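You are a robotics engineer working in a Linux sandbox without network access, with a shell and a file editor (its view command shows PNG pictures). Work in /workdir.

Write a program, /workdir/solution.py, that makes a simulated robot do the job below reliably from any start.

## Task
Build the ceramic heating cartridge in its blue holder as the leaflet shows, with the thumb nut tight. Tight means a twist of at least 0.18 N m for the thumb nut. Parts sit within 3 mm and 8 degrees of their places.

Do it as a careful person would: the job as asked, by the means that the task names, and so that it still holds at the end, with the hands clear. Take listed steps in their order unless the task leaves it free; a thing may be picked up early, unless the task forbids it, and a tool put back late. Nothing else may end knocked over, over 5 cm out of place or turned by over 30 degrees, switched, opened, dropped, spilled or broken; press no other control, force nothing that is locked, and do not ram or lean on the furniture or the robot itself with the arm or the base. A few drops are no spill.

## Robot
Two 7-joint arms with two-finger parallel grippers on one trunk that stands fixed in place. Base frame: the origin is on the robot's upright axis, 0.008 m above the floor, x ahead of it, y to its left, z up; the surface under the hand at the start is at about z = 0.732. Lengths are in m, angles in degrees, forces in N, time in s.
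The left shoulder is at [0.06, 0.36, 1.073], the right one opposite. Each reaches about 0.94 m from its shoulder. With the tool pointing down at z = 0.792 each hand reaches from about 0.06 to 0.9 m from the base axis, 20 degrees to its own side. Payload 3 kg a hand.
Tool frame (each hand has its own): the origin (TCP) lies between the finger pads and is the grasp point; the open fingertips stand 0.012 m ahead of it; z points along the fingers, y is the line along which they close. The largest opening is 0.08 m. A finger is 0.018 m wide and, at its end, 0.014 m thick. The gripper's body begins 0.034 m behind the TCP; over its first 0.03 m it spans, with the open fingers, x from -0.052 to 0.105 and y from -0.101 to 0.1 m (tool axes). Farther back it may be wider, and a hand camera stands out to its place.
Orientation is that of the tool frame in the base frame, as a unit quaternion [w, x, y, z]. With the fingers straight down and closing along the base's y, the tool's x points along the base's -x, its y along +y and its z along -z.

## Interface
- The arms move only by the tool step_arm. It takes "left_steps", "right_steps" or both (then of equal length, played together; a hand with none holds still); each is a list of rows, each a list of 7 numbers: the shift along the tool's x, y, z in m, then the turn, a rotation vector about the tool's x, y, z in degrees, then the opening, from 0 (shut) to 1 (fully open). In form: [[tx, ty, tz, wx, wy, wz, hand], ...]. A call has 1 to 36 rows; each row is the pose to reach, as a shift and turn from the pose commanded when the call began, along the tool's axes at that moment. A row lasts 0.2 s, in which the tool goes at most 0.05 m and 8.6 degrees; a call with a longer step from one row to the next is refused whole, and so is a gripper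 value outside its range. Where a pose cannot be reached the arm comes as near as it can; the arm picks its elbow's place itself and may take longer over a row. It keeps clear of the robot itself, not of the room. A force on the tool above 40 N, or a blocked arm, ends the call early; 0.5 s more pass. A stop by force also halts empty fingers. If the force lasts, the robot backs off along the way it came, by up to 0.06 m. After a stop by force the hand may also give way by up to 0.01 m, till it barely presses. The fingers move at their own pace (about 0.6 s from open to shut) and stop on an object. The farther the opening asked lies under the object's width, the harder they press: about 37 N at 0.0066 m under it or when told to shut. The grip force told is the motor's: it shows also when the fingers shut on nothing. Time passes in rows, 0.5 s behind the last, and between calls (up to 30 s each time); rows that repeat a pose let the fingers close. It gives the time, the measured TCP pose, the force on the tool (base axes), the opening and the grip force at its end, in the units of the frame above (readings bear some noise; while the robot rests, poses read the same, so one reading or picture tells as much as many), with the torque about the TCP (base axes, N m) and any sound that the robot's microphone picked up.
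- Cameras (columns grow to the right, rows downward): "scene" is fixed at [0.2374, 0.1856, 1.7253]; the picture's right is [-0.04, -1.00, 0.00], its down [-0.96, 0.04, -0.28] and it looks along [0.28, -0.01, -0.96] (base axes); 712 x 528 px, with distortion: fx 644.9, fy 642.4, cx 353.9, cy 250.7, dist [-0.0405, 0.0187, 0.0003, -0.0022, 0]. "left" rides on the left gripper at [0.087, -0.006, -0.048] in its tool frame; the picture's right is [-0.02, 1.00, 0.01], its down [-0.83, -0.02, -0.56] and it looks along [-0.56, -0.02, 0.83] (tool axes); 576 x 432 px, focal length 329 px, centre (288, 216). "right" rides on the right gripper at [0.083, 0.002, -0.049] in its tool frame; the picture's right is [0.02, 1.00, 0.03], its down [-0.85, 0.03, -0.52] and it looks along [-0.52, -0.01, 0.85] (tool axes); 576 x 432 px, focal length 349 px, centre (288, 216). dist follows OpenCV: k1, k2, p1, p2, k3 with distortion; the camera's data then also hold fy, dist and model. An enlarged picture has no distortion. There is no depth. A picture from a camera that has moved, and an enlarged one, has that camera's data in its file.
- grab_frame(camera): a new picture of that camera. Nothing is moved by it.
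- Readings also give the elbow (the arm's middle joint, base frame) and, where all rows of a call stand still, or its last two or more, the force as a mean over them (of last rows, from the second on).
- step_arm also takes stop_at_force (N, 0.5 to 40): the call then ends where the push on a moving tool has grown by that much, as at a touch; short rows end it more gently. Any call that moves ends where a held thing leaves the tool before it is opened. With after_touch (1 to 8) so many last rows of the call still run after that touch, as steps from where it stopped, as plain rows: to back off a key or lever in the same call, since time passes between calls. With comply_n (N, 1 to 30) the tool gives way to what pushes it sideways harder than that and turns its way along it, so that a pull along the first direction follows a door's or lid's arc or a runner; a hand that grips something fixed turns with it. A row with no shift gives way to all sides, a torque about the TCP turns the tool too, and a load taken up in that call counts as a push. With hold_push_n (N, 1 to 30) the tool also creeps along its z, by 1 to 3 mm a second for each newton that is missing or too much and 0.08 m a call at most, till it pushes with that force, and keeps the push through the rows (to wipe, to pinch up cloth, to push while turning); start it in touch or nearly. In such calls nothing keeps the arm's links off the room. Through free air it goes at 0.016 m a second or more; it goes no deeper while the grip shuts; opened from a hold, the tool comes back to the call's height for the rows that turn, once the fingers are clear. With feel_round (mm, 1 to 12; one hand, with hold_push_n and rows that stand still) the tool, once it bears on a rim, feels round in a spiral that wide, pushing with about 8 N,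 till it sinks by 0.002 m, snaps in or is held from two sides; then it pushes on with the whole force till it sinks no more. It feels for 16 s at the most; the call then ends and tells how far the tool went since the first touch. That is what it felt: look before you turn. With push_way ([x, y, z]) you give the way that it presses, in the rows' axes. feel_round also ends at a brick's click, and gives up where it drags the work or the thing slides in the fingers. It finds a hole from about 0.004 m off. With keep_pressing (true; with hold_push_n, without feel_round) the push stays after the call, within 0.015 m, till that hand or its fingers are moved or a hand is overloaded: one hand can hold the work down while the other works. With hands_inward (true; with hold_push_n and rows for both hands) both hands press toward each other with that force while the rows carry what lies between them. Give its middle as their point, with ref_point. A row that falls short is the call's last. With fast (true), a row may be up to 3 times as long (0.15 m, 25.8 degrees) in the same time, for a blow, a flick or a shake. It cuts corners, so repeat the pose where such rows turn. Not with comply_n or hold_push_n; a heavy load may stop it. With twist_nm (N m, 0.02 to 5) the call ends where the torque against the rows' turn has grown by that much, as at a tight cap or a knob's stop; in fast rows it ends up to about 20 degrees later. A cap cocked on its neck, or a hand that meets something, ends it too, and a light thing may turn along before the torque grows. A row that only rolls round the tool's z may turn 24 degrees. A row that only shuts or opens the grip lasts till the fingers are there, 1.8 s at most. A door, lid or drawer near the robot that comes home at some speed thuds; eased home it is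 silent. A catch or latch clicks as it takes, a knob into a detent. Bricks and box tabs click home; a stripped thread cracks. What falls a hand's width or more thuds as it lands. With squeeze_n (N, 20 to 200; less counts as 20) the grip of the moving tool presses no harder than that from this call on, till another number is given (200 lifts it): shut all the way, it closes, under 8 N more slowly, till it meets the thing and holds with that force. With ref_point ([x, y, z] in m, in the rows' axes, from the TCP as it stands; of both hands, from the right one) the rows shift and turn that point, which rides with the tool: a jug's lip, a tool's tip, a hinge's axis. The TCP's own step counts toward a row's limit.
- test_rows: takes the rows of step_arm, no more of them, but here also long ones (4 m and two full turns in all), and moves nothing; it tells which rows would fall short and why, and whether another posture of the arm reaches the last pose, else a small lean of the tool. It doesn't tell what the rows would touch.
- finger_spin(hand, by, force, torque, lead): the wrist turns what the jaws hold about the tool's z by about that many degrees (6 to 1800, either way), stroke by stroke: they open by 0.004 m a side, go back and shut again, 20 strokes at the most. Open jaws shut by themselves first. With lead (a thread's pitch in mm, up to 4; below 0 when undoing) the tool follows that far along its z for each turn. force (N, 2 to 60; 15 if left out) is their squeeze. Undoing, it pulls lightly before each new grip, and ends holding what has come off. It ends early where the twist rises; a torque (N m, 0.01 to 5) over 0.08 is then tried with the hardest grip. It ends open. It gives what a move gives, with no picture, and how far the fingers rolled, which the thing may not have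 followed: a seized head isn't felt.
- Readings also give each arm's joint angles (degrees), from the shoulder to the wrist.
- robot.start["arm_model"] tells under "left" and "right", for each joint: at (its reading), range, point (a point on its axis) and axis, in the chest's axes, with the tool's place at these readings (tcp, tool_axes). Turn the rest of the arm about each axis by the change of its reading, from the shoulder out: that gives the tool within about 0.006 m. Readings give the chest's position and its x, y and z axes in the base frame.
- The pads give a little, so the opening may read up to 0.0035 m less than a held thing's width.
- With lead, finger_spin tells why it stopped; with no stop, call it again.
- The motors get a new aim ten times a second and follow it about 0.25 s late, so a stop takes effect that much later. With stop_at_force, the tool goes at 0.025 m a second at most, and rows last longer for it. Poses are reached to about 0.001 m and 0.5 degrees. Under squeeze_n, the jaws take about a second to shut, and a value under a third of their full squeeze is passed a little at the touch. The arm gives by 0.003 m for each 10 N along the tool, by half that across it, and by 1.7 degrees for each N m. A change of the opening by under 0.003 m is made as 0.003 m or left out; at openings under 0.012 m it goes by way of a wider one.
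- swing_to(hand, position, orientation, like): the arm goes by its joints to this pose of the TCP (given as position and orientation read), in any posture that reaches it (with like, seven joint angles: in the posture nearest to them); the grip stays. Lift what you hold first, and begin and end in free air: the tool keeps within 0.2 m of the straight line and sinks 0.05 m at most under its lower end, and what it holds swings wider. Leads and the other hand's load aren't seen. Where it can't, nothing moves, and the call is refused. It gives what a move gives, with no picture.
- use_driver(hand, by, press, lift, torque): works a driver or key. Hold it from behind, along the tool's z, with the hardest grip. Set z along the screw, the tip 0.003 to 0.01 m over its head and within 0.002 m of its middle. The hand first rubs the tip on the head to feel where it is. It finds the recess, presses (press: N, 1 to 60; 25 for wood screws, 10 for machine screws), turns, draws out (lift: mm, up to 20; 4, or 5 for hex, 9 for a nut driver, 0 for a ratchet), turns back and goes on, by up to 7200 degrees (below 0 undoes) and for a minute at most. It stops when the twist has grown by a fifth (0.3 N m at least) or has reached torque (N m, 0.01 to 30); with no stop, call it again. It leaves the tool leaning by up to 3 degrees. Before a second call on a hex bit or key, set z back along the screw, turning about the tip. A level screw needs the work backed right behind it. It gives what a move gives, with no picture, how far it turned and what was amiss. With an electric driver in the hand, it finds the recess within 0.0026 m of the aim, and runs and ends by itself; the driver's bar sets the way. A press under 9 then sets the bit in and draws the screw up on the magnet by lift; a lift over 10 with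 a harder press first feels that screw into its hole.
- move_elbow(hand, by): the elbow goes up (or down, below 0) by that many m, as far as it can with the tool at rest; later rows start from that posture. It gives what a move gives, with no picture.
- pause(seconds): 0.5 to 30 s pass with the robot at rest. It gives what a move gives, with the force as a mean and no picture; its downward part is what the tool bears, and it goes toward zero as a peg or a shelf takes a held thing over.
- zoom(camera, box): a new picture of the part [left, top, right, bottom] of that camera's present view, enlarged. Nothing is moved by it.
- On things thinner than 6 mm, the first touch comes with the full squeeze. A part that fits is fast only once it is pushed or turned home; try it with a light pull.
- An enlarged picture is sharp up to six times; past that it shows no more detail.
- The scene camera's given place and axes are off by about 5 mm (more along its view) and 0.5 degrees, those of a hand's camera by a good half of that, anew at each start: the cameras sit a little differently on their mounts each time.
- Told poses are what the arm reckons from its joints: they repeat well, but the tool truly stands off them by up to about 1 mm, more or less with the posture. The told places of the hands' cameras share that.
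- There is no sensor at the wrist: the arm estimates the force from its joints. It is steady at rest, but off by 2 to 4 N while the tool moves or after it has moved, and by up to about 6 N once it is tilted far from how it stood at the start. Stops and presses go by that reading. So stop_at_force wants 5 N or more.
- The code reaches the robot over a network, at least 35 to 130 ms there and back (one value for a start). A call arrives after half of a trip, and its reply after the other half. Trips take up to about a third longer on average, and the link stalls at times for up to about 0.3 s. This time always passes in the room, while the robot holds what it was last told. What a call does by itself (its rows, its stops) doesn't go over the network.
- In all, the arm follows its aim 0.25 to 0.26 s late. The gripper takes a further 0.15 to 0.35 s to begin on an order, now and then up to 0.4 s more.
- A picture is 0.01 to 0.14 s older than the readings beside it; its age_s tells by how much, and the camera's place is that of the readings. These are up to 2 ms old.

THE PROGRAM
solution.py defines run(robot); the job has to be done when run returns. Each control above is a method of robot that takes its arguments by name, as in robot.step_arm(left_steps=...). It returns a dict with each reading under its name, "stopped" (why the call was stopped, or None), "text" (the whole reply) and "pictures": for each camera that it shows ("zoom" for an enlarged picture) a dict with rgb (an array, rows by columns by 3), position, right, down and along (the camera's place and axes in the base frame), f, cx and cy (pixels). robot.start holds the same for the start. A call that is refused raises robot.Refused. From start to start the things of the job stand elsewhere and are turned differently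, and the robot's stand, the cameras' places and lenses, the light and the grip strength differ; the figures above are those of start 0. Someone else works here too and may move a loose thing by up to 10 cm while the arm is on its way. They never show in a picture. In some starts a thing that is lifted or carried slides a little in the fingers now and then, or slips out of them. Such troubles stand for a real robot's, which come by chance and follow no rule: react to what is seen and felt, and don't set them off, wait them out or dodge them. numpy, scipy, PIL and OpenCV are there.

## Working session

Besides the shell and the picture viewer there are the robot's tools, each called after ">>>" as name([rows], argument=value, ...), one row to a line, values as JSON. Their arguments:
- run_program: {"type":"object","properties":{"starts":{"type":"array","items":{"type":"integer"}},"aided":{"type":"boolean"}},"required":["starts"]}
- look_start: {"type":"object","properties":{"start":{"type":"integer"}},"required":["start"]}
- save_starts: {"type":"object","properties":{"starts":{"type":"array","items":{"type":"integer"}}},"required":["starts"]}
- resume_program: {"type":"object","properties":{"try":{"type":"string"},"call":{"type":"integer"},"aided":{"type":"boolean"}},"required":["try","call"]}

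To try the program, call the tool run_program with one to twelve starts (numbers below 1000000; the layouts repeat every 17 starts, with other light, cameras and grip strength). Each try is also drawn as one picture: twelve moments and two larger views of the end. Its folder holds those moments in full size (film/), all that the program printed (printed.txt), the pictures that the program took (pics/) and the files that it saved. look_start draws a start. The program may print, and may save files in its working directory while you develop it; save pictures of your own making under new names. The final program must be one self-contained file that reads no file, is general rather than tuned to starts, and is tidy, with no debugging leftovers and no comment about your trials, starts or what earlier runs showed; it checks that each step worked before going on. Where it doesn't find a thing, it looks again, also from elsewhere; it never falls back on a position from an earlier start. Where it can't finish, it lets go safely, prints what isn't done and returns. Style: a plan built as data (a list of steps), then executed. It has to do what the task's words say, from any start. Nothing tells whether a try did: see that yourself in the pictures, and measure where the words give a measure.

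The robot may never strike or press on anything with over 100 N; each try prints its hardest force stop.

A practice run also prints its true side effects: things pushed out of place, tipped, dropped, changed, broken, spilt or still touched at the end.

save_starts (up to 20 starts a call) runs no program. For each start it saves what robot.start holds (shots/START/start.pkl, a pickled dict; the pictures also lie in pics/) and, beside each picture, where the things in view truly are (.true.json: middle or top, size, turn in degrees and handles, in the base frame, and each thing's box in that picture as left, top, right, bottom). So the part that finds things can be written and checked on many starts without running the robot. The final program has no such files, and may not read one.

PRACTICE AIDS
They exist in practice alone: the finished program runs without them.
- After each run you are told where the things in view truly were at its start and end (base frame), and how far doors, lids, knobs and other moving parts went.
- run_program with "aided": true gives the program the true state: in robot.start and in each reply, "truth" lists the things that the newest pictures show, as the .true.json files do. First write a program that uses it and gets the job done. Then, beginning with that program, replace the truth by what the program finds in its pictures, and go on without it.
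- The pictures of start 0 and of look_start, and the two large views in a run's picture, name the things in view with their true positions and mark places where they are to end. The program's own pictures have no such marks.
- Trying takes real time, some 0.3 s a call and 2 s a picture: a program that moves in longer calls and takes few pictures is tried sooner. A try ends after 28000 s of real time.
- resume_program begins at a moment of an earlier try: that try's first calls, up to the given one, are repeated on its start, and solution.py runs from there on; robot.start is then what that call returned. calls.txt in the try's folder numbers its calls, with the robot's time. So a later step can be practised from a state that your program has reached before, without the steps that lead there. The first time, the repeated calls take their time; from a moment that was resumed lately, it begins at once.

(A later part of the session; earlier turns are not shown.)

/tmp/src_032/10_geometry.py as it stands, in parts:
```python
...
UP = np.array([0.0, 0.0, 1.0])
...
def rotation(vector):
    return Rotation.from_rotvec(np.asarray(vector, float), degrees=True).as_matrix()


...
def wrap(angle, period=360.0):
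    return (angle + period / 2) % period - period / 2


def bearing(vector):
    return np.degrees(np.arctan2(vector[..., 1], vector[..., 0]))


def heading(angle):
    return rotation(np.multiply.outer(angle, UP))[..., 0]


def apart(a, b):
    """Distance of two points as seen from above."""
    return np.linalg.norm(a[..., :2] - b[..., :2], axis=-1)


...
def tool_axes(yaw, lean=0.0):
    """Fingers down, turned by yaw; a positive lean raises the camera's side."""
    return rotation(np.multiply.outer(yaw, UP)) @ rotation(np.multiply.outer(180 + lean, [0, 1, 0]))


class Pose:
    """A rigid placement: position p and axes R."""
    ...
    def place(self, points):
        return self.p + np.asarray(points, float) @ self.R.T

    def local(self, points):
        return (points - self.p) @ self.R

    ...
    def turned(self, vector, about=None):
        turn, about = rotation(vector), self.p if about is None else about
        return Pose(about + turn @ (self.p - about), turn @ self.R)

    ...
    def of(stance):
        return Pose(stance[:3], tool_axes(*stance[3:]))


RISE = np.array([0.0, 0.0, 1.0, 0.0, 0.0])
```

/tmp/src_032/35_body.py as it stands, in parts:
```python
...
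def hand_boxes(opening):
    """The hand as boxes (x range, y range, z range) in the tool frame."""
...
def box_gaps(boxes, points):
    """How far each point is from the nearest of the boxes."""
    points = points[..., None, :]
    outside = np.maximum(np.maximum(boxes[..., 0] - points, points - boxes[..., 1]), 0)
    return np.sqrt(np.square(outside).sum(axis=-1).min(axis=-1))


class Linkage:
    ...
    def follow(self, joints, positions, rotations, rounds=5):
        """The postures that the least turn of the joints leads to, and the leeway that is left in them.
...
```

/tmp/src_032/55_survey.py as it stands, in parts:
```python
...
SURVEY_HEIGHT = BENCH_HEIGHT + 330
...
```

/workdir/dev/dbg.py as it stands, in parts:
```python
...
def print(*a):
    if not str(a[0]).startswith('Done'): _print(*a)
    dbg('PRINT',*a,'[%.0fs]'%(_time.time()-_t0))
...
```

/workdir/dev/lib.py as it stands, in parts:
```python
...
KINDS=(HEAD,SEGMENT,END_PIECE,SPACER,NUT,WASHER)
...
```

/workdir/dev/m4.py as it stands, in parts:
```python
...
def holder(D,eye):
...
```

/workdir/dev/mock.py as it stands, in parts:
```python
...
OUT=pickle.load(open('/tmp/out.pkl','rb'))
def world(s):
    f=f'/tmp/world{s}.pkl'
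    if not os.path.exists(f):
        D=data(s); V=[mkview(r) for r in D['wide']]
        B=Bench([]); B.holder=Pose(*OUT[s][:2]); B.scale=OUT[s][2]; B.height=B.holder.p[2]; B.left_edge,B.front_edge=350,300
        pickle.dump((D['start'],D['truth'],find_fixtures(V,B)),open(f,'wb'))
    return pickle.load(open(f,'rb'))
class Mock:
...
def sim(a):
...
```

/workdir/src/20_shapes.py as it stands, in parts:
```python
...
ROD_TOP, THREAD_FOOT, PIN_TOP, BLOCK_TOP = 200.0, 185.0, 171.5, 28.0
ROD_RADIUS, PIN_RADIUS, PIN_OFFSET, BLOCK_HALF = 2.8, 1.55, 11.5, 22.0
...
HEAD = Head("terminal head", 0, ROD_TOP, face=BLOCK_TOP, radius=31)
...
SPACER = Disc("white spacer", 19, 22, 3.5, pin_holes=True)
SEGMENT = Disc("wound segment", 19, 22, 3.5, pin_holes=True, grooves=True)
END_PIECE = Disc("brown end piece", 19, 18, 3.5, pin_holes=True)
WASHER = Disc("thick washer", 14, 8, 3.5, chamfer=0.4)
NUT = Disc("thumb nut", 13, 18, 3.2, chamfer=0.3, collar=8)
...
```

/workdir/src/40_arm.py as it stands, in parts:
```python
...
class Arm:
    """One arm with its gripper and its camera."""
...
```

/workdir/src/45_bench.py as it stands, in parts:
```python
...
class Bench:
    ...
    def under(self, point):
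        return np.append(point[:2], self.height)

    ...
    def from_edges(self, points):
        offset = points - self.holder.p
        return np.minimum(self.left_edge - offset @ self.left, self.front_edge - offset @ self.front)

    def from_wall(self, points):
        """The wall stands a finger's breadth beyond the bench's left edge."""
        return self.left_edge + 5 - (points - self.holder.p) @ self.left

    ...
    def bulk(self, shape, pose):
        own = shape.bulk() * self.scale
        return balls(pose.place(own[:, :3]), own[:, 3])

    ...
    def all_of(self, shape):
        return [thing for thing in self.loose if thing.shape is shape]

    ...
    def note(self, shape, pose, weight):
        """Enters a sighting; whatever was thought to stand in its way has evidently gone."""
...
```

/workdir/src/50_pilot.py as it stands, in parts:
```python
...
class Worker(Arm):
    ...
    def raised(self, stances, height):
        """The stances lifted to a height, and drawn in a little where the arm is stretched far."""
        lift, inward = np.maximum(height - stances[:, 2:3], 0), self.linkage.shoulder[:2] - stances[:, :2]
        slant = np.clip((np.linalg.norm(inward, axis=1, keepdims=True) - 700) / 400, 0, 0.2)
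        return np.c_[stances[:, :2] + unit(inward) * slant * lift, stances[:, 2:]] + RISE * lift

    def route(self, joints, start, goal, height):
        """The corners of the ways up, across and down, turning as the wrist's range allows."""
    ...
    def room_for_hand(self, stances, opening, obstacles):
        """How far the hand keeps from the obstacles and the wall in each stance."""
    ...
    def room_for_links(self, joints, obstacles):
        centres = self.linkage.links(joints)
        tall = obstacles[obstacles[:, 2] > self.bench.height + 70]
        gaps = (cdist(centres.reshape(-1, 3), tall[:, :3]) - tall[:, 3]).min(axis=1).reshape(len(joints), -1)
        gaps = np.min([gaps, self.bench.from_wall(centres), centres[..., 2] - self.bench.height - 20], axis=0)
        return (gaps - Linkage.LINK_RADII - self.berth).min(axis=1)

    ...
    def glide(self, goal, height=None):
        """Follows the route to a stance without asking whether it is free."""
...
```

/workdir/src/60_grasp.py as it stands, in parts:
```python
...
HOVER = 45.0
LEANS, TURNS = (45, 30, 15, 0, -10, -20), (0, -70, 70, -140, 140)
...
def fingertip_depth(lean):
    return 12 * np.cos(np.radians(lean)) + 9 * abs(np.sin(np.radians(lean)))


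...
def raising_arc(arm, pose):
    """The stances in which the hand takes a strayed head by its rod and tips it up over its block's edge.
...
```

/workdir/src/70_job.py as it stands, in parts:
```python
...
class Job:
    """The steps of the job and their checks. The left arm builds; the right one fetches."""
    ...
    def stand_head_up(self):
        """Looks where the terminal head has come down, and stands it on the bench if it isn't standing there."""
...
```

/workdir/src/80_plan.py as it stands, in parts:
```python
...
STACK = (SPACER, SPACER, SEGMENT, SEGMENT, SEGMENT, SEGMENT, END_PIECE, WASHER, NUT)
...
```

```bash
cd /workdir && cat > /tmp/r181.py <<'E'
exec(open('/workdir/dev/mock.py').read().split("def sim(a)")[0])
s=11; start,T,F=world(s); R=Mock(start); R.w=6; J=Job(R,[HEAD,*STACK]); B=J.bench
B.holder=Pose(*OUT[s][:2]); B.scale=OUT[s][2]; B.height=B.holder.p[2]; B.left_edge,B.front_edge=350,300; B.fixtures=F
print(B.holder.p,B.holder.yaw,B.left,B.scale)
for k,p in [(SPACER,(497,499)),(SPACER,(713,515)),(SEGMENT,(673,20)),(SEGMENT,(485,370)),(SEGMENT,(564,236)),(SEGMENT,(711,372)),(END_PIECE,(649,487)),(WASHER,(569,127)),(NUT,(658,302))]:
    B.note(k,Pose([*p,B.height]),1)
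d=-156
pose=Pose(np.array([298,485,B.height+25])-heading(d)*100,rotation(UP*d)@rotation(np.array([0,96,0]))@rotation(UP*90))
print(pose.p,B.from_wall(pose.p),B.from_edges(pose.place(UP*200)))
J.helper.glide(J.helper.home,SURVEY_HEIGHT); J.arm.glide(np.array([*B.holder.p[:2],1060,-40,0]),1060)
arm=J.arm; bench=B
print(arm.joints, arm.linkage.limits)
yaw=bearing(pose.R[:,2]); hinge, bulk = heading(yaw - 90), bench.bulk(HEAD, pose)[:, :3]
edge = pose.p + np.cross(pose.R[:, 2], hinge) * BLOCK_HALF * bench.scale
def trace(stops,opening=38):
    joints,stance=arm.joints[None],arm.pose.stance[None]; out=[]
    obstacles=np.vstack([bench.obstacles(),arm.partner.bulk()])
    for goal in stops:
        m=np.full(3,99.)
        for corner in arm.route(joints,stance,goal[None],bench.height)[1:]:
            steps=int(np.ceil(np.max(abs(corner-stance)/[45,45,60,14,20])-1e-3))
            for stance in np.linspace(stance,corner,steps+1)[1:]:
                joints,lw=arm.linkage.follow(joints,stance[:,:3],tool_axes(*stance[:,3:].T))
                m=np.minimum(m,[lw[0],arm.room_for_links(joints,obstacles)[0],arm.room_for_hand(stance,opening,obstacles)[0]])
        out.append((m.round().astype(int).tolist(),joints[0].round().astype(int).tolist()))
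    return out
for from_tip, turn, lean in itertools.product((12, 60, 100), (0, 180), LEANS):
    x, y, z = pose.place(UP * (ROD_TOP - from_tip) * bench.scale)
    grasp = Pose.of([x, y, max(z, bench.height + fingertip_depth(lean) + 1.5), yaw + turn, lean])
    ok=z > bench.height + 6 and box_gaps(hand_boxes(0)[4:], grasp.local(bulk)).min() > 6
    if not ok: print(from_tip,turn,lean,'no hold',round(z-bench.height,1)); continue
    arc=np.array([grasp.turned(hinge * pose.tilt * share, edge).stance+RISE*HOVER*share**4 for share in np.linspace(0,1,33)])
    tr=trace([arm.raised(arc[:1],bench.travel_height)[0],*arc[::4]])
    bad=[(i,t) for i,t in enumerate(tr) if min(t[0])<=1]
    print(from_tip,turn,lean,'end lean',arc[-1,4].round(),bad[:1] or 'OK')
E
OMP_NUM_THREADS=1 python3 /tmp/r181.py
```

```text
[564.68 380.76 742.94] 100.52149936493663 [-0.18  0.98  0.  ] 0.9898000000000003
[389.35 525.67 767.94] 180.50425038961706 -39.339493412368654
[-11.97  -6.56   9.37 127.83   1.25  58.65 -43.3 ] [[-164.  -99. -164.    6. -164.  -33. -209.]
 [ 164.   99.  164.  174.  164.  179.  119.]]
12 0 45 no hold 5.5
12 0 30 no hold 5.5
12 0 15 no hold 5.5
12 0 0 no hold 5.5
12 0 -10 no hold 5.5
12 0 -20 no hold 5.5
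12 180 45 no hold 5.5
12 180 30 no hold 5.5
12 180 15 no hold 5.5
12 180 0 no hold 5.5
12 180 -10 no hold 5.5
12 180 -20 no hold 5.5Traceback (most recent call last):
  File "/tmp/r181.py", line 33, in <module>
    tr=trace([arm.raised(arc[:1],bench.travel_height)[0],*arc[::4]])
  File "/tmp/r181.py", line 17, in trace
    obstacles=np.vstack([bench.obstacles(),arm.partner.bulk()])
                         ~~~~~~~~~~~~~~~^^
  File "<string>", line 1011, in obstacles
  File "<string>", line 1004, in bulk
  File "<string>", line 239, in bulk
  File "<string>", line 157, in circle
TypeError: 'numpy.ndarray' object is not callable
```

```bash
cd /workdir && sed -i 's/    arc=np.array/    way=np.array/; s/arc\[/way[/g' /tmp/r181.py && OMP_NUM_THREADS=1 python3 /tmp/r181.py | grep -v "no hold"; cp solution.py /workdir/dev/solution_060.py
```

```text
[564.68 380.76 742.94] 100.52149936493663 [-0.18  0.98  0.  ] 0.9898000000000003
[389.35 525.67 767.94] 180.50425038961706 -39.339493412368654
[-11.97  -6.56   9.37 127.83   1.25  58.65 -43.3 ] [[-164.  -99. -164.    6. -164.  -33. -209.]
 [ 164.   99.  164.  174.  164.  179.  119.]]
60 0 45 end lean -51.0 [(0, ([-99, 81, 99], [-97, -99, -54, 174, -23, 87, -209]))]
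60 0 30 end lean -66.0 [(0, ([-99, 59, 99], [-31, -99, -37, 174, -38, 71, -175]))]
60 0 15 end lean -81.0 [(0, ([-99, 99, 99], [-15, -91, -27, 174, -30, 70, -167]))]
60 0 0 end lean -96.0 [(0, ([-99, 99, 99], [-10, -65, -21, 174, -21, 68, -168]))]
60 180 30 end lean 126.0 [(8, ([28, -6, 47], [-27, 56, 2, 89, -3, 148, 0]))]
60 180 15 end lean 111.0 [(1, ([-99, 80, 96], [-31, 10, 1, 173, -8, 12, 2]))]
60 180 0 end lean 96.0 [(0, ([-99, 99, 99], [-31, -62, 3, 174, 3, 65, -7]))]
60 180 -10 end lean 86.0 [(0, ([-99, 99, 99], [-32, -78, 4, 174, 6, 64, -8]))]
60 180 -20 end lean 76.0 [(0, ([-99, 99, 99], [-32, -99, 6, 174, 9, 70, -10]))]
100 0 30 end lean -66.0 [(0, ([-99, 69, 99], [-24, -99, -37, 174, -42, 61, -169]))]
100 0 15 end lean -81.0 [(0, ([-99, 99, 99], [-12, -67, -25, 174, -29, 52, -166]))]
100 0 0 end lean -96.0 [(0, ([0, 99, 95], [-10, -52, -21, 171, -19, 60, -169]))]
100 0 -10 end lean -106.0 [(1, ([-1, 82, 90], [-6, 14, -14, 168, 25, 9, -201]))]
100 0 -20 end lean -116.0 [(8, ([11, -5, 29], [-9, 59, -19, 89, 2, 138, -195]))]
100 180 15 end lean 111.0 [(9, ([27, -17, 42], [-28, 62, 3, 80, -3, 149, 1]))]
100 180 0 end lean 96.0 [(0, ([-1, 99, 94], [-30, -49, 3, 172, 3, 58, -6]))]
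100 180 -10 end lean 86.0 [(0, ([-99, 99, 97], [-31, -59, 4, 174, 6, 50, -8]))]
100 180 -20 end lean 76.0 [(0, ([-99, 99, 99], [-31, -75, 6, 174, 10, 48, -10]))]
```

```bash
cd /workdir && cat > dev/evraise2.py <<'E'
"""coverage of raising a lying head (stateful mock), perfect vision"""
exec(open('/workdir/dev/mock.py').read().split("def sim(a)")[0])
LG=Job.let_go
def sim(a):
    s,seed=a; start,T,F=world(s); R=Mock(start); R.w=6; J=Job(R,[HEAD,*STACK]); B=J.bench; rng=np.random.default_rng(seed*100+s)
    B.holder=Pose(*OUT[s][:2]); B.scale=OUT[s][2]; B.height=B.holder.p[2]; B.left_edge,B.front_edge=350,300; B.fixtures=F
    for t in T:
        for k in KINDS:
            if k.name==t['name']: B.note(k,Pose(np.array(t['centre'])*1e3,rotation(UP*t['yaw'])),1)
    h=B.all_of(HEAD)[0]; B.loose.remove(h)
    o=B.loose[rng.integers(len(B.loose))]
    if rng.random()<0.7 and apart(o.pose.p,J.arm.linkage.shoulder)<740: o.pose,h.pose=Pose(h.pose.p),Pose(o.pose.p)
    for _ in range(400):
        d=rng.uniform(0,360); p=B.holder.p+(h.pose.p-B.holder.p)*min(rng.uniform(0,2),1)+heading(d)*30
        pose=Pose(B.under(p)+UP*25,rotation(UP*d)@rotation(np.array([0,96,0]))@rotation(UP*90*rng.integers(2)))
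        O=B.obstacles(); K=B.bulk(HEAD,pose)
        if (cdist(K[:,:3],O[:,:3])-O[:,3]-K[:,3:]).min()>-8 and B.from_wall(K[:,:3]).min()>0 and B.from_edges(pose.place(UP*40))>5: break
    S={'pose':pose,'n':0}
    def lg(self,arm,shape): S['pose']=arm.held; S['n']+=1; LG(self,arm,shape)
    Job.let_go=lg
    globals()['find_strayed_head']=lambda *a:(S['pose'],1); Arm.look=lambda *a:None
    J.arm.berth=float(os.environ.get("BERTH",8)); J.helper.glide(J.helper.home,SURVEY_HEIGHT); J.arm.glide(np.array([*B.holder.p[:2],1060,-40,0]),1060); B.unsettled=B.under(p); t0=time.time()
    try: J.stand_head_up(); r=('ok%d'%S['n'] if B.all_of(HEAD) else 'last resort')+('' if S['pose'].tilt<10 else ' lying')
    except (Setback,DeadEnd) as e: r=str(e)[:40]
    sh=J.arm.linkage.shoulder
    if r!='ok1' or R.bad: print(a,p.round(),'dist',round(apart(p,sh)),'rel dir',round(wrap(d-bearing(p-sh))),'wall',round(B.from_wall(p)),r,R.bad,'%.0fs'%(time.time()-t0),flush=True)
    return r
if __name__=='__main__':
    A=[tuple(map(int,k.split(','))) for k in sys.argv[1:] if ',' in k]+[(s,int(k)) for k in sys.argv[1:] if ',' not in k for s in range(10,27)]
    with Pool(2) as P: print(Counter(P.map(sim,A,1)))
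E
nproc; time OMP_NUM_THREADS=1 timeout 570 python3 dev/evraise2.py 1 2 3 4 5 6
```

```text
2
(10, 1) [596. 369. 751.] dist 536 rel dir 85 wall 218 the hand can't get at the fallen termina 0 3s
(12, 1) [377. 245. 738.] dist 337 rel dir 101 wall 314 the hand can't get at the fallen termina 0 3s
(16, 1) [784. 134. 734.] dist 759 rel dir 89 wall 273 the hand can't get at the fallen termina 0 1s
(14, 1) [444. 302. 744.] dist 388 rel dir 165 wall 246 last resort 0 3s
(22, 1) [672. -70. 754.] dist 748 rel dir -29 wall 591 the hand can't get at the fallen termina 0 1s
(21, 1) [647. 467. 734.] dist 597 rel dir -157 wall 109 the hand can't get at the fallen termina 0 2s
(24, 1) [736. 315. 747.] dist 678 rel dir -7 wall 79 the hand can't get at the fallen termina 0 1s
(10, 2) [426. 437. 751.] dist 374 rel dir 137 wall 134 the hand can't get at the fallen termina 0 1s
(12, 2) [375. 462. 738.] dist 331 rel dir 156 wall 97 the hand can't get at the fallen termina 0 1s
(13, 2) [644. 430. 750.] dist 588 rel dir 136 wall 161 the hand can't get at the fallen termina 0 2s
(17, 2) [611. 378. 733.] dist 551 rel dir 5 wall 192 the hand can't get at the fallen termina 0 2s
(22, 2) [661. 263. 754.] dist 609 rel dir -91 wall 260 the hand can't get at the fallen termina 0 1s
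(21, 2) [567. 449. 734.] dist 514 rel dir -45 wall 127 the hand can't get at the fallen termina 0 2s
(25, 2) [724. 136. 727.] dist 701 rel dir -79 wall 299 the hand can't get at the fallen termina 0 3s
(10, 3) [313. 319. 751.] dist 256 rel dir -109 wall 242 the hand can't get at the fallen termina 0 1s
(13, 3) [400. 288. 750.] dist 347 rel dir -129 wall 307 the hand can't get at the fallen termina 0 2s
(18, 3) [458. 308. 740.] dist 402 rel dir 171 wall 340 last resort 0 3s
(26, 3) [565. 377. 749.] dist 505 rel dir -49 wall 234 the hand can't get at the fallen termina 0 1s
(10, 4) [362. 310. 751.] dist 307 rel dir -43 wall 255 the hand can't get at the fallen termina 0 2s
(15, 4) [615. 583. 744.] dist 598 rel dir -81 wall 147 the hand can't get at the fallen termina 0 1s
(16, 4) [457. 180. 734.] dist 435 rel dir 115 wall 273 last resort 0 3s
(22, 4) [447.  66. 754.] dist 486 rel dir -173 wall 478 the left arm has no free way to [347. 12 0 0s
(24, 4) [744. 134. 747.] dist 720 rel dir 69 wall 256 the hand can't get at the fallen termina 0 1s
(25, 4) [591. 291. 727.] dist 536 rel dir 43 wall 160 the hand can't get at the fallen termina 0 1s
(26, 4) [690. 277. 749.] dist 635 rel dir -68 wall 351 the hand can't get at the fallen termina 0 1s
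(12, 5) [449. 217. 738.] dist 415 rel dir -163 wall 348 last resort 0 3s
(13, 5) [412. 218. 750.] dist 380 rel dir -147 wall 377 last resort 0 3s
(14, 5) [587. 307. 744.] dist 529 rel dir 64 wall 249 last resort 0 3s
(17, 5) [705.  63. 733.] dist 710 rel dir 25 wall 510 the hand can't get at the fallen termina 0 1s
(18, 5) [459. 310. 740.] dist 402 rel dir 167 wall 338 last resort 0 3s
(22, 5) [603.  83. 754.] dist 610 rel dir 22 wall 446 the hand can't get at the fallen termina 0 3s
(23, 5) [500. 475. 743.] dist 455 rel dir 109 wall 203 the hand can't get at the fallen termina 0 3s
(26, 5) [729. 536. 749.] dist 691 rel dir -113 wall 100 the hand can't get at the fallen termina 0 1s
(10, 6) [625. 380. 751.] dist 565 rel dir 4 wall 210 the hand can't get at the fallen termina 0 2s
(11, 6) [393. 546. 743.] dist 381 rel dir 137 wall 161 last resort 0 3s
(16, 6) [772.  76. 734.] dist 766 rel dir -75 wall 332 the hand can't get at the fallen termina 0 2s
(17, 6) [693.  39. 733.] dist 710 rel dir -25 wall 533 the hand can't get at the fallen termina 0 1s
(18, 6) [651. 382. 740.] dist 591 rel dir 90 wall 304 the hand can't get at the fallen termina 0 2s
(21, 6) [655. 335. 734.] dist 595 rel dir -46 wall 241 the hand can't get at the fallen termina 0 1s
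(20, 6) [694. 208. 750.] dist 652 rel dir 66 wall 311 last resort 0 3s
(25, 6) [746. 266. 727.] dist 692 rel dir 55 wall 168 the hand can't get at the fallen termina 0 2s
(26, 6) [573. 495. 749.] dist 530 rel dir 19 wall 119 the hand can't get at the fallen termina 0 1s
Counter({'ok1': 60, "the hand can't get at the fallen termina": 32, 'last resort': 9, 'the left arm has no free way to [347. 12': 1})
real	1m14.320s
user	2m25.872s
sys	0m0.702s
```

```bash
cd /workdir && cat src/32* | sed -n '/def find_strayed_head/,$p'; cat dev/chaos3.py dev/chaos4.py; cat dev/ed.py
```

```text
def find_strayed_head(views, place, scale):
    """The pose of the terminal head near a place, however it has come to rest, and the share that fits."""
    maps = [EdgeMap(view, view.pose @ Pose(UP * 350), 320, 1.0) for view in views]
    poses = [swarm_to_head(maps, place, scale, tilts) for tilts in ((0, 3), (3, 40), (70, 98))]
    guesses = [pose @ Pose(R=rotation(UP * roll)) for pose in poses for roll in (0, 90)]
    return best_fit(views, HEAD, guesses, scale, FREE, 2.5)


def has_grooves(view, face, scale):
    """Whether the face of a ceramic piece shows the eight dark notches of a winding."""
    spots = circle([0, 0, 0], 16.2, 16)[:, None, :3] + box_corners((-1, 0, 1), (-1, 0, 1), (0,)) * 1.2
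    darkest = np.log(view.sample(view.rgb, view.project(face.place(spots * scale)))[..., 1].min(axis=1) + 20.0)
    return np.median(darkest[::2] - darkest[1::2]) > 0.25


def merit_of(view, shape, guess, scale, freedom):
    """How well a shape, fitted from a guess at the right height, explains a view; and its pose."""
    pose, support = fit([view], shape, guess, scale, freedom, 1.5)
    in_view = view.shows(view.outline(shape, pose, scale)[0]).mean()
    return support * in_view - 0.04 * abs(pose.p[2] - guess.p[2]), pose


def fallen_matches(view, shape, place, scale, span):
    """(merit, shape, pose) for each way in which a part may have come to lie near a place."""
    edges, fallen = EdgeMap(view, Pose(place + UP * shape.radius), span + 2.5 * shape.radius, 0.8), shape.fallen
    for tilt in fallen.tilts:
        poses = [resting(shape, place, rotation(UP * yaw) @ rotation([0, tilt, 0]), scale)
                 for yaw in range(0, 1 if tilt == 180 else 360 if shape.collar else 180, 6)]
        merit, pose = merit_of(view, fallen, edges.peaks(fallen, poses, scale, span)[0][1], scale, FALLEN)
        if merit > 0.55:
            yield merit, shape, pose


def recognise(view, place, scale, fallen=(), span=24):
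    """The kind and pose of the part near a place, or None. It stands upright, unless its kind is among the fallen."""
    def trial(shape, guess):
        merit, pose = merit_of(view, shape, guess, scale, ON_TABLE)
        return merit, shape, pose

    def in_line(other):
        """Tries another shape, with its face on the same line of sight."""
        middle = view.meet(view.project(face.p), place[2] + other.face * scale)
        return trial(other, Pose(middle, face.R).at_height(place[2]))

    def likelier(coloured, pale, tint):
        lead = coloured[0] - pale[0]
        by_shape = 2 * np.clip(view.nearness(place), 0.6, 4) * (lead - 0.8 * np.clip(lead, -0.08, 0.08))
        return coloured if np.clip(tint - 0.2, -0.2, 0.7) + by_shape > 0 else pale

    def tone(frame, radius):
        return np.log(view.colour(frame.place(circle([0, 0, 0], radius * scale, 36)[:, :3])) + 8)

    turns = range(0, 180, 8)
    merit, shape, pose = max(
        (trial(shape, search(view, shape, Pose(place), scale, span, (0,) if shape in (WASHER, NUT) else turns, 0.8))
         for shape in (SPACER, END_PIECE, WASHER, NUT, HEAD_BLOCK)), key=lambda result: result[0])
    face = pose @ Pose(UP * shape.face * scale)
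    (red, green, blue), wood = tone(face, 7.5), tone(pose, shape.radius + 16)
    if shape is HEAD_BLOCK:
        shape = HEAD
    elif not shape.pin_holes:
        merit, shape, pose = likelier(in_line(NUT), in_line(WASHER), green - blue)
    elif has_grooves(view, face, scale):
        merit, shape, pose = in_line(SEGMENT)
    else:
        merit, shape, pose = likelier(in_line(END_PIECE), in_line(SPACER), red - blue - 0.7 * (green - wood[1]))
    others = [match for kind in fallen if kind is not HEAD for match in fallen_matches(view, kind, place, scale, span)]
    merit, shape, pose = max([(merit, shape, pose), *others], key=lambda match: match[0])
    return (shape, pose) if merit > 0.47 else None

_play=Arm.play; _ch={'done':False}
def _p(self,poses,**o):
    b=self.bench
    if self.load and self.load.shape is HEAD and len(poses)>5 and not _ch['done']:
        _ch['done']=True; rng=np.random.default_rng(int(self.lens['f']*10)); d=rng.uniform(5,90)
        far=[p for p in poses if apart(p.p,b.holder.p)>d+5]; _play(self,far)
        self.move(Pose(np.r_[(b.holder.p+unit((poses[0].p-b.holder.p)*[1,1,0])*d)[:2],poses[-1].p[2]],self.aim.R),20)
        self.set_opening(self.width+10); self.call('pause',seconds=0.5); self.move(self.aim.shifted(UP*25)); self.set_opening(0)
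        dbg('CHAOS',d,self.pose.p); return 'chaos'
    return _play(self,poses,**o)
Arm.play=_p
_pr=print
def print(*a):
    (dbg if str(a[0]).endswith('chaos') else _pr)(*a)
PLAN[5:]=[]

_co=Job.calibrate_on; _done=set()
def _c4(self,arm,thing):
    if arm.side not in _done:
        _done.add(arm.side); thing.pose=thing.pose.shifted(np.array([-55,-40,0.])); print('STALE',arm.side,thing.shape.name)
    return _co(self,arm,thing)
Job.calibrate_on=_c4
PLAN[7:]=[]
import glob
def sub(f,a,b):
    f=glob.glob(f'/workdir/src/{f}*.py')[0] if f[0].isdigit() else '/workdir/'+f
    s=open(f).read(); assert s.count(a)==1,(f,s.count(a),a[:60]); open(f,'w').write(s.replace(a,b))
def span(f,a,z,b):
    f=glob.glob(f'/workdir/src/{f}*.py')[0]
    s=open(f).read(); assert s.count(a)==1,(f,s.count(a),a); i=s.index(a); j=s.index(z,i+1) if z else len(s); open(f,'w').write(s[:i]+b+s[j:])
```

```bash
cd /workdir && cat > /tmp/map.py <<'E'
exec(open('/workdir/dev/mock.py').read().split("def sim(a)")[0])
def row(dist):
    s=11; start,T,F=world(s); R=Mock(start); R.w=6; J=Job(R,[HEAD,*STACK]); B=J.bench
    B.holder=Pose([900,900,743]); B.scale=1; B.height=743; B.left_edge,B.front_edge=3500,3000; B.fixtures=np.array([[3000,0,1000,1.]])
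    J.helper.glide(J.helper.home,SURVEY_HEIGHT); J.arm.glide(np.array([560,200,1060,-40,0]),1060); out=[]
    for rel in range(-180,180,30):
        d=rel-20; p=B.under(J.arm.linkage.shoulder)+heading(-20)*dist
        pose=Pose(p+UP*25,rotation(UP*d)@rotation(np.array([0,96,0])))
        try: a=raising_arc(J.arm,pose); out.append('%4d/%3d/%4d'%(a[-1,4],a[-1,2]-743-45,wrap(a[-1,3]-a[0,3])))
        except Setback: out.append('      -      ')
    return '%d '%dist+' '.join(out)
print('   ',' '.join('%13d'%r for r in range(-180,180,30)))
with Pool(2) as P: print('\n'.join(P.map(row,range(280,800,60))))
E
OMP_NUM_THREADS=1 python3 /tmp/map.py; cat src/55*
```

```text
             -180          -150          -120           -90           -60           -30             0            30            60            90           120           150
280       -             -             -             -       -106/103/   0       -             -        110/162/  90  111/142/   0       -             -             -      
340       -             -        111/162/   0  -51/162/   0  -51/162/   0  -51/162/ -45  -51/162/ -89   75/162/  45   76/162/   0   75/162/   0       -             -      
400  110/122/   0  111/162/   0  -51/162/   0  -51/162/   0  -51/162/   0  -51/162/   0  -51/162/ -45   75/162/  45   76/162/   0   75/162/   0   76/162/   0  111/142/   0
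460  -96/123/   0  -96/162/   0  -51/162/   0  -51/162/   0  -51/162/   0  -51/162/   0  -66/162/ -45   75/162/   0   76/162/   0   75/162/   0   76/162/   0   96/162/   0
520   86/162/ -44  -51/142/   0  -51/162/   0  -51/162/   0  -51/162/   0  -66/162/ -45  -66/142/ -45   75/162/   0   76/162/   0   75/162/   0   76/162/   0   76/162/   0
580   75/162/ -89  -51/162/   0  -51/162/   0  -51/162/   0  -66/162/   0  -81/162/ -45   86/162/  45   75/162/   0   76/162/   0   75/162/   0   76/162/   0   76/162/ -45
640   75/162/ -89  -51/162/  45  -51/162/   0  -51/162/   0  -81/162/   0   86/122/  90  111/162/  90   95/162/   0   76/162/   0   75/162/   0   76/162/ -44   76/162/ -45
700   75/162/ -89  -51/162/  45  -51/162/  45  -51/162/   0  -81/103/ 135       -             -        110/142/   0   96/162/   0   75/162/   0  -51/162/ -45   76/162/ -89
760  -50/162/  90  -51/162/  90  -51/162/  45  -81/162/  45       -             -             -             -             -         86/162/ -45  -51/162/ -45   76/162/ -89


# ---------------------------------------------------------------- getting to know the bench

SURVEY_HEIGHT = BENCH_HEIGHT + 330
# For calibrating: the tool's lean, its height (from 0 to 1), and where in the picture the thing is to lie.
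VANTAGES = ((0, 0.0, (0, 0)), (45, 0.8, (-0.25, -0.1)), (-20, 0.5, (0.25, -0.35)), (35, 0.1, (0.1, 0.1)),
            (0, 1.0, (-0.1, -0.4)))


def measure(arm, shape, pose, freedom, span=6, turns=(0,), lifts=(0,)):
    """Takes an enlarged picture of a thing near a pose; returns its pose and the share that fits."""
    scale = arm.bench.scale
    view = arm.look(pose.place(UP * shape.face * scale * 0.6), shape.radius * scale + span + 5)
    if not span:
        return fit([view], shape, pose, scale, freedom)
    guesses = [search(view, shape, pose.shifted(UP * lift), scale, span, turns, 0.5 if shape.radius < 30 else 1.0)
               for lift in lifts]
    return best_fit([view], shape, guesses, scale, freedom, 1.5)


def calibrate(arm, shape, pose, low, high):
    """Looks at a thing from all round, and finds the camera's seat that makes the views agree.

    Returns the thing's pose and the kit's scale.
    """
    scale, stances = arm.bench.scale, []
    middle, span = pose.place(UP * shape.face * scale), 10 if arm.calibrated else 24
    for number, (lean, rise, off_centre) in enumerate(VANTAGES):
        free = arm.reachable([arm.vantage(middle, low + rise * (high - low), yaw + 70 * number, lean, off_centre)
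                              for yaw in range(0, 360, 30)])
        stances += list(free[::max((len(free) + 1) // 2, 1)])
    views = [(arm.pose @ arm.told_mount, arm.look(middle, shape.radius * scale + span)) for _ in arm.tour(stances)]
    for span in (span, 4, 2):
        sightings = []
        for camera, view in views:
            found = search(view, shape, pose, scale, span, (-2, 0, 2), grid=shape.radius / 50)
            found, support = fit([view], shape, found, scale, FREE, 1.5)
            if support > 0.4:
                sightings.append((camera, view.pose.inverse() @ found @ Pose(UP * shape.face * scale)))
        if len(sightings) < 5:
            raise Setback(f"the {shape.name} was not seen clearly from enough sides")
        error, face, factor, scatter = reconcile(sightings)
        scale *= factor
        pose = face.shifted(-UP * shape.face * scale)
        for camera, view in views:
            view.pose = camera @ error
    if scatter > 1 + (high - pose.p[2]) / 200:
        raise Setback(f"the views of the {shape.name} don't agree")
    arm.mount_error, arm.calibrated = error, True
    return pose, scale


def reconcile(sightings):
    """From (told camera pose, level face as seen by it): the camera's error, the face's pose,
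    the factor by which all is larger than assumed, and how far the sightings still scatter."""
    def faces(guess):
        poses = [camera @ Pose(guess[:3], rotation(guess[3:6])) @ Pose(seen.p * guess[6], seen.R)
                 for camera, seen in sightings]
        yaws = poses[0].yaw + wrap(np.array([pose.yaw for pose in poses]) - poses[0].yaw)
        return np.array([pose.p for pose in poses]), yaws, np.degrees([pose.R[:2, 2] for pose in poses])

    def disagreement(guess):
        places, yaws, tilts = faces(guess)
        return np.r_[(places - places.mean(axis=0)).ravel() / 0.4, (yaws - yaws.mean()) / 0.2, tilts.ravel() / 0.4,
                     guess[:3] / 5, guess[3:6] / 0.4]

    best = least_squares(disagreement, [0, 0, 0, 0, 0, 0, 1.0], x_scale="jac").x
    best = least_squares(disagreement, best, loss="soft_l1", f_scale=2, x_scale="jac").x
    places, yaws, _ = faces(best)
    face = Pose(np.median(places, axis=0), rotation(UP * np.median(yaws)))
    return Pose(best[:3], rotation(best[3:6])), face, best[6], np.median(np.linalg.norm(places - face.p, axis=1))


def scan(arm, view, near=None, looks=2):
    """Takes a close look at whatever a view shows that isn't well known, and anew at all near one place."""
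    bench = arm.bench
    spots, fallen = spot_things(view, bench), bench.fallen.intersection(bench.missing(upright=True))

    def bare(place):
        return all(apart(spot, place) > 34 for spot in spots)

    def doubtful(thing):
        place = bench.under(thing.middle)
        return (view.shows(circle(place + UP * 14, 22, 8)[:, :3]).mean() > 0.7 and bench.lies_open(place, view.pose.p)
                and (thing.looks < looks or bare(place) or near is not None and apart(place, near) < 130))

    def plausible(shape, pose):
        place = bench.under(pose.place(shape.middle))
        return (all(apart(place, thing.middle) > 22 for thing in sure)
                and (pose.tilt < 30 or bench.lies_open(place, view.pose.p)))

    sure = [thing for thing in bench.loose if not doubtful(thing)]
    for place in [bench.under(thing.middle) for thing in bench.loose if thing not in sure] + spots:
        if any(apart(place, thing.middle) < thing.shape.radius + 4 for thing in sure):
            continue
        found = recognise(arm.look(place + UP * 12, 50), place, bench.scale, fallen)
        if found and plausible(*found):
            sure.append(bench.note(*found, view.nearness(place)))
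        bench.loose = [thing for thing in bench.loose
                       if thing in sure or apart(thing.middle, place) > 1 or thing.looks > 1 and not bare(place)]


def panorama(arm, centre, yaws):
    """Views all round from above a place on the bench."""
    for _ in arm.tour([[*(centre + heading(yaw) * 80)[:2], SURVEY_HEIGHT, yaw, 0] for yaw in yaws]):
        yield arm.look()


def look_around(arm, first=None):
    """Looks the bench over, first near one place and then from station after station, till no part is missing."""
    bench = arm.bench
    stations = [bench.holder.p + bench.left * aside + bench.front * forth
                for aside, forth in ((0, 0), (-220, 60), (140, 40), (-60, 150), (-120, -60))]
    if first is not None:
        for stance in arm.reachable([arm.vantage(first, bench.travel_height, arm.pose.yaw + turn, 15)
                                     for turn in (0, 60, -60, 120, -120)])[:2]:
            arm.travel(stance)
            scan(arm, arm.look(), first)
            if not bench.missing():
                return
    for number, station in enumerate(stations):
        for view in panorama(arm, station, bearing(bench.left) + np.arange(0, 360, 60) + 20 * number):
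            scan(arm, view, looks=2 + number)
            if not bench.missing():
                return
        if number:
            bench.fallen.update(bench.missing())
```

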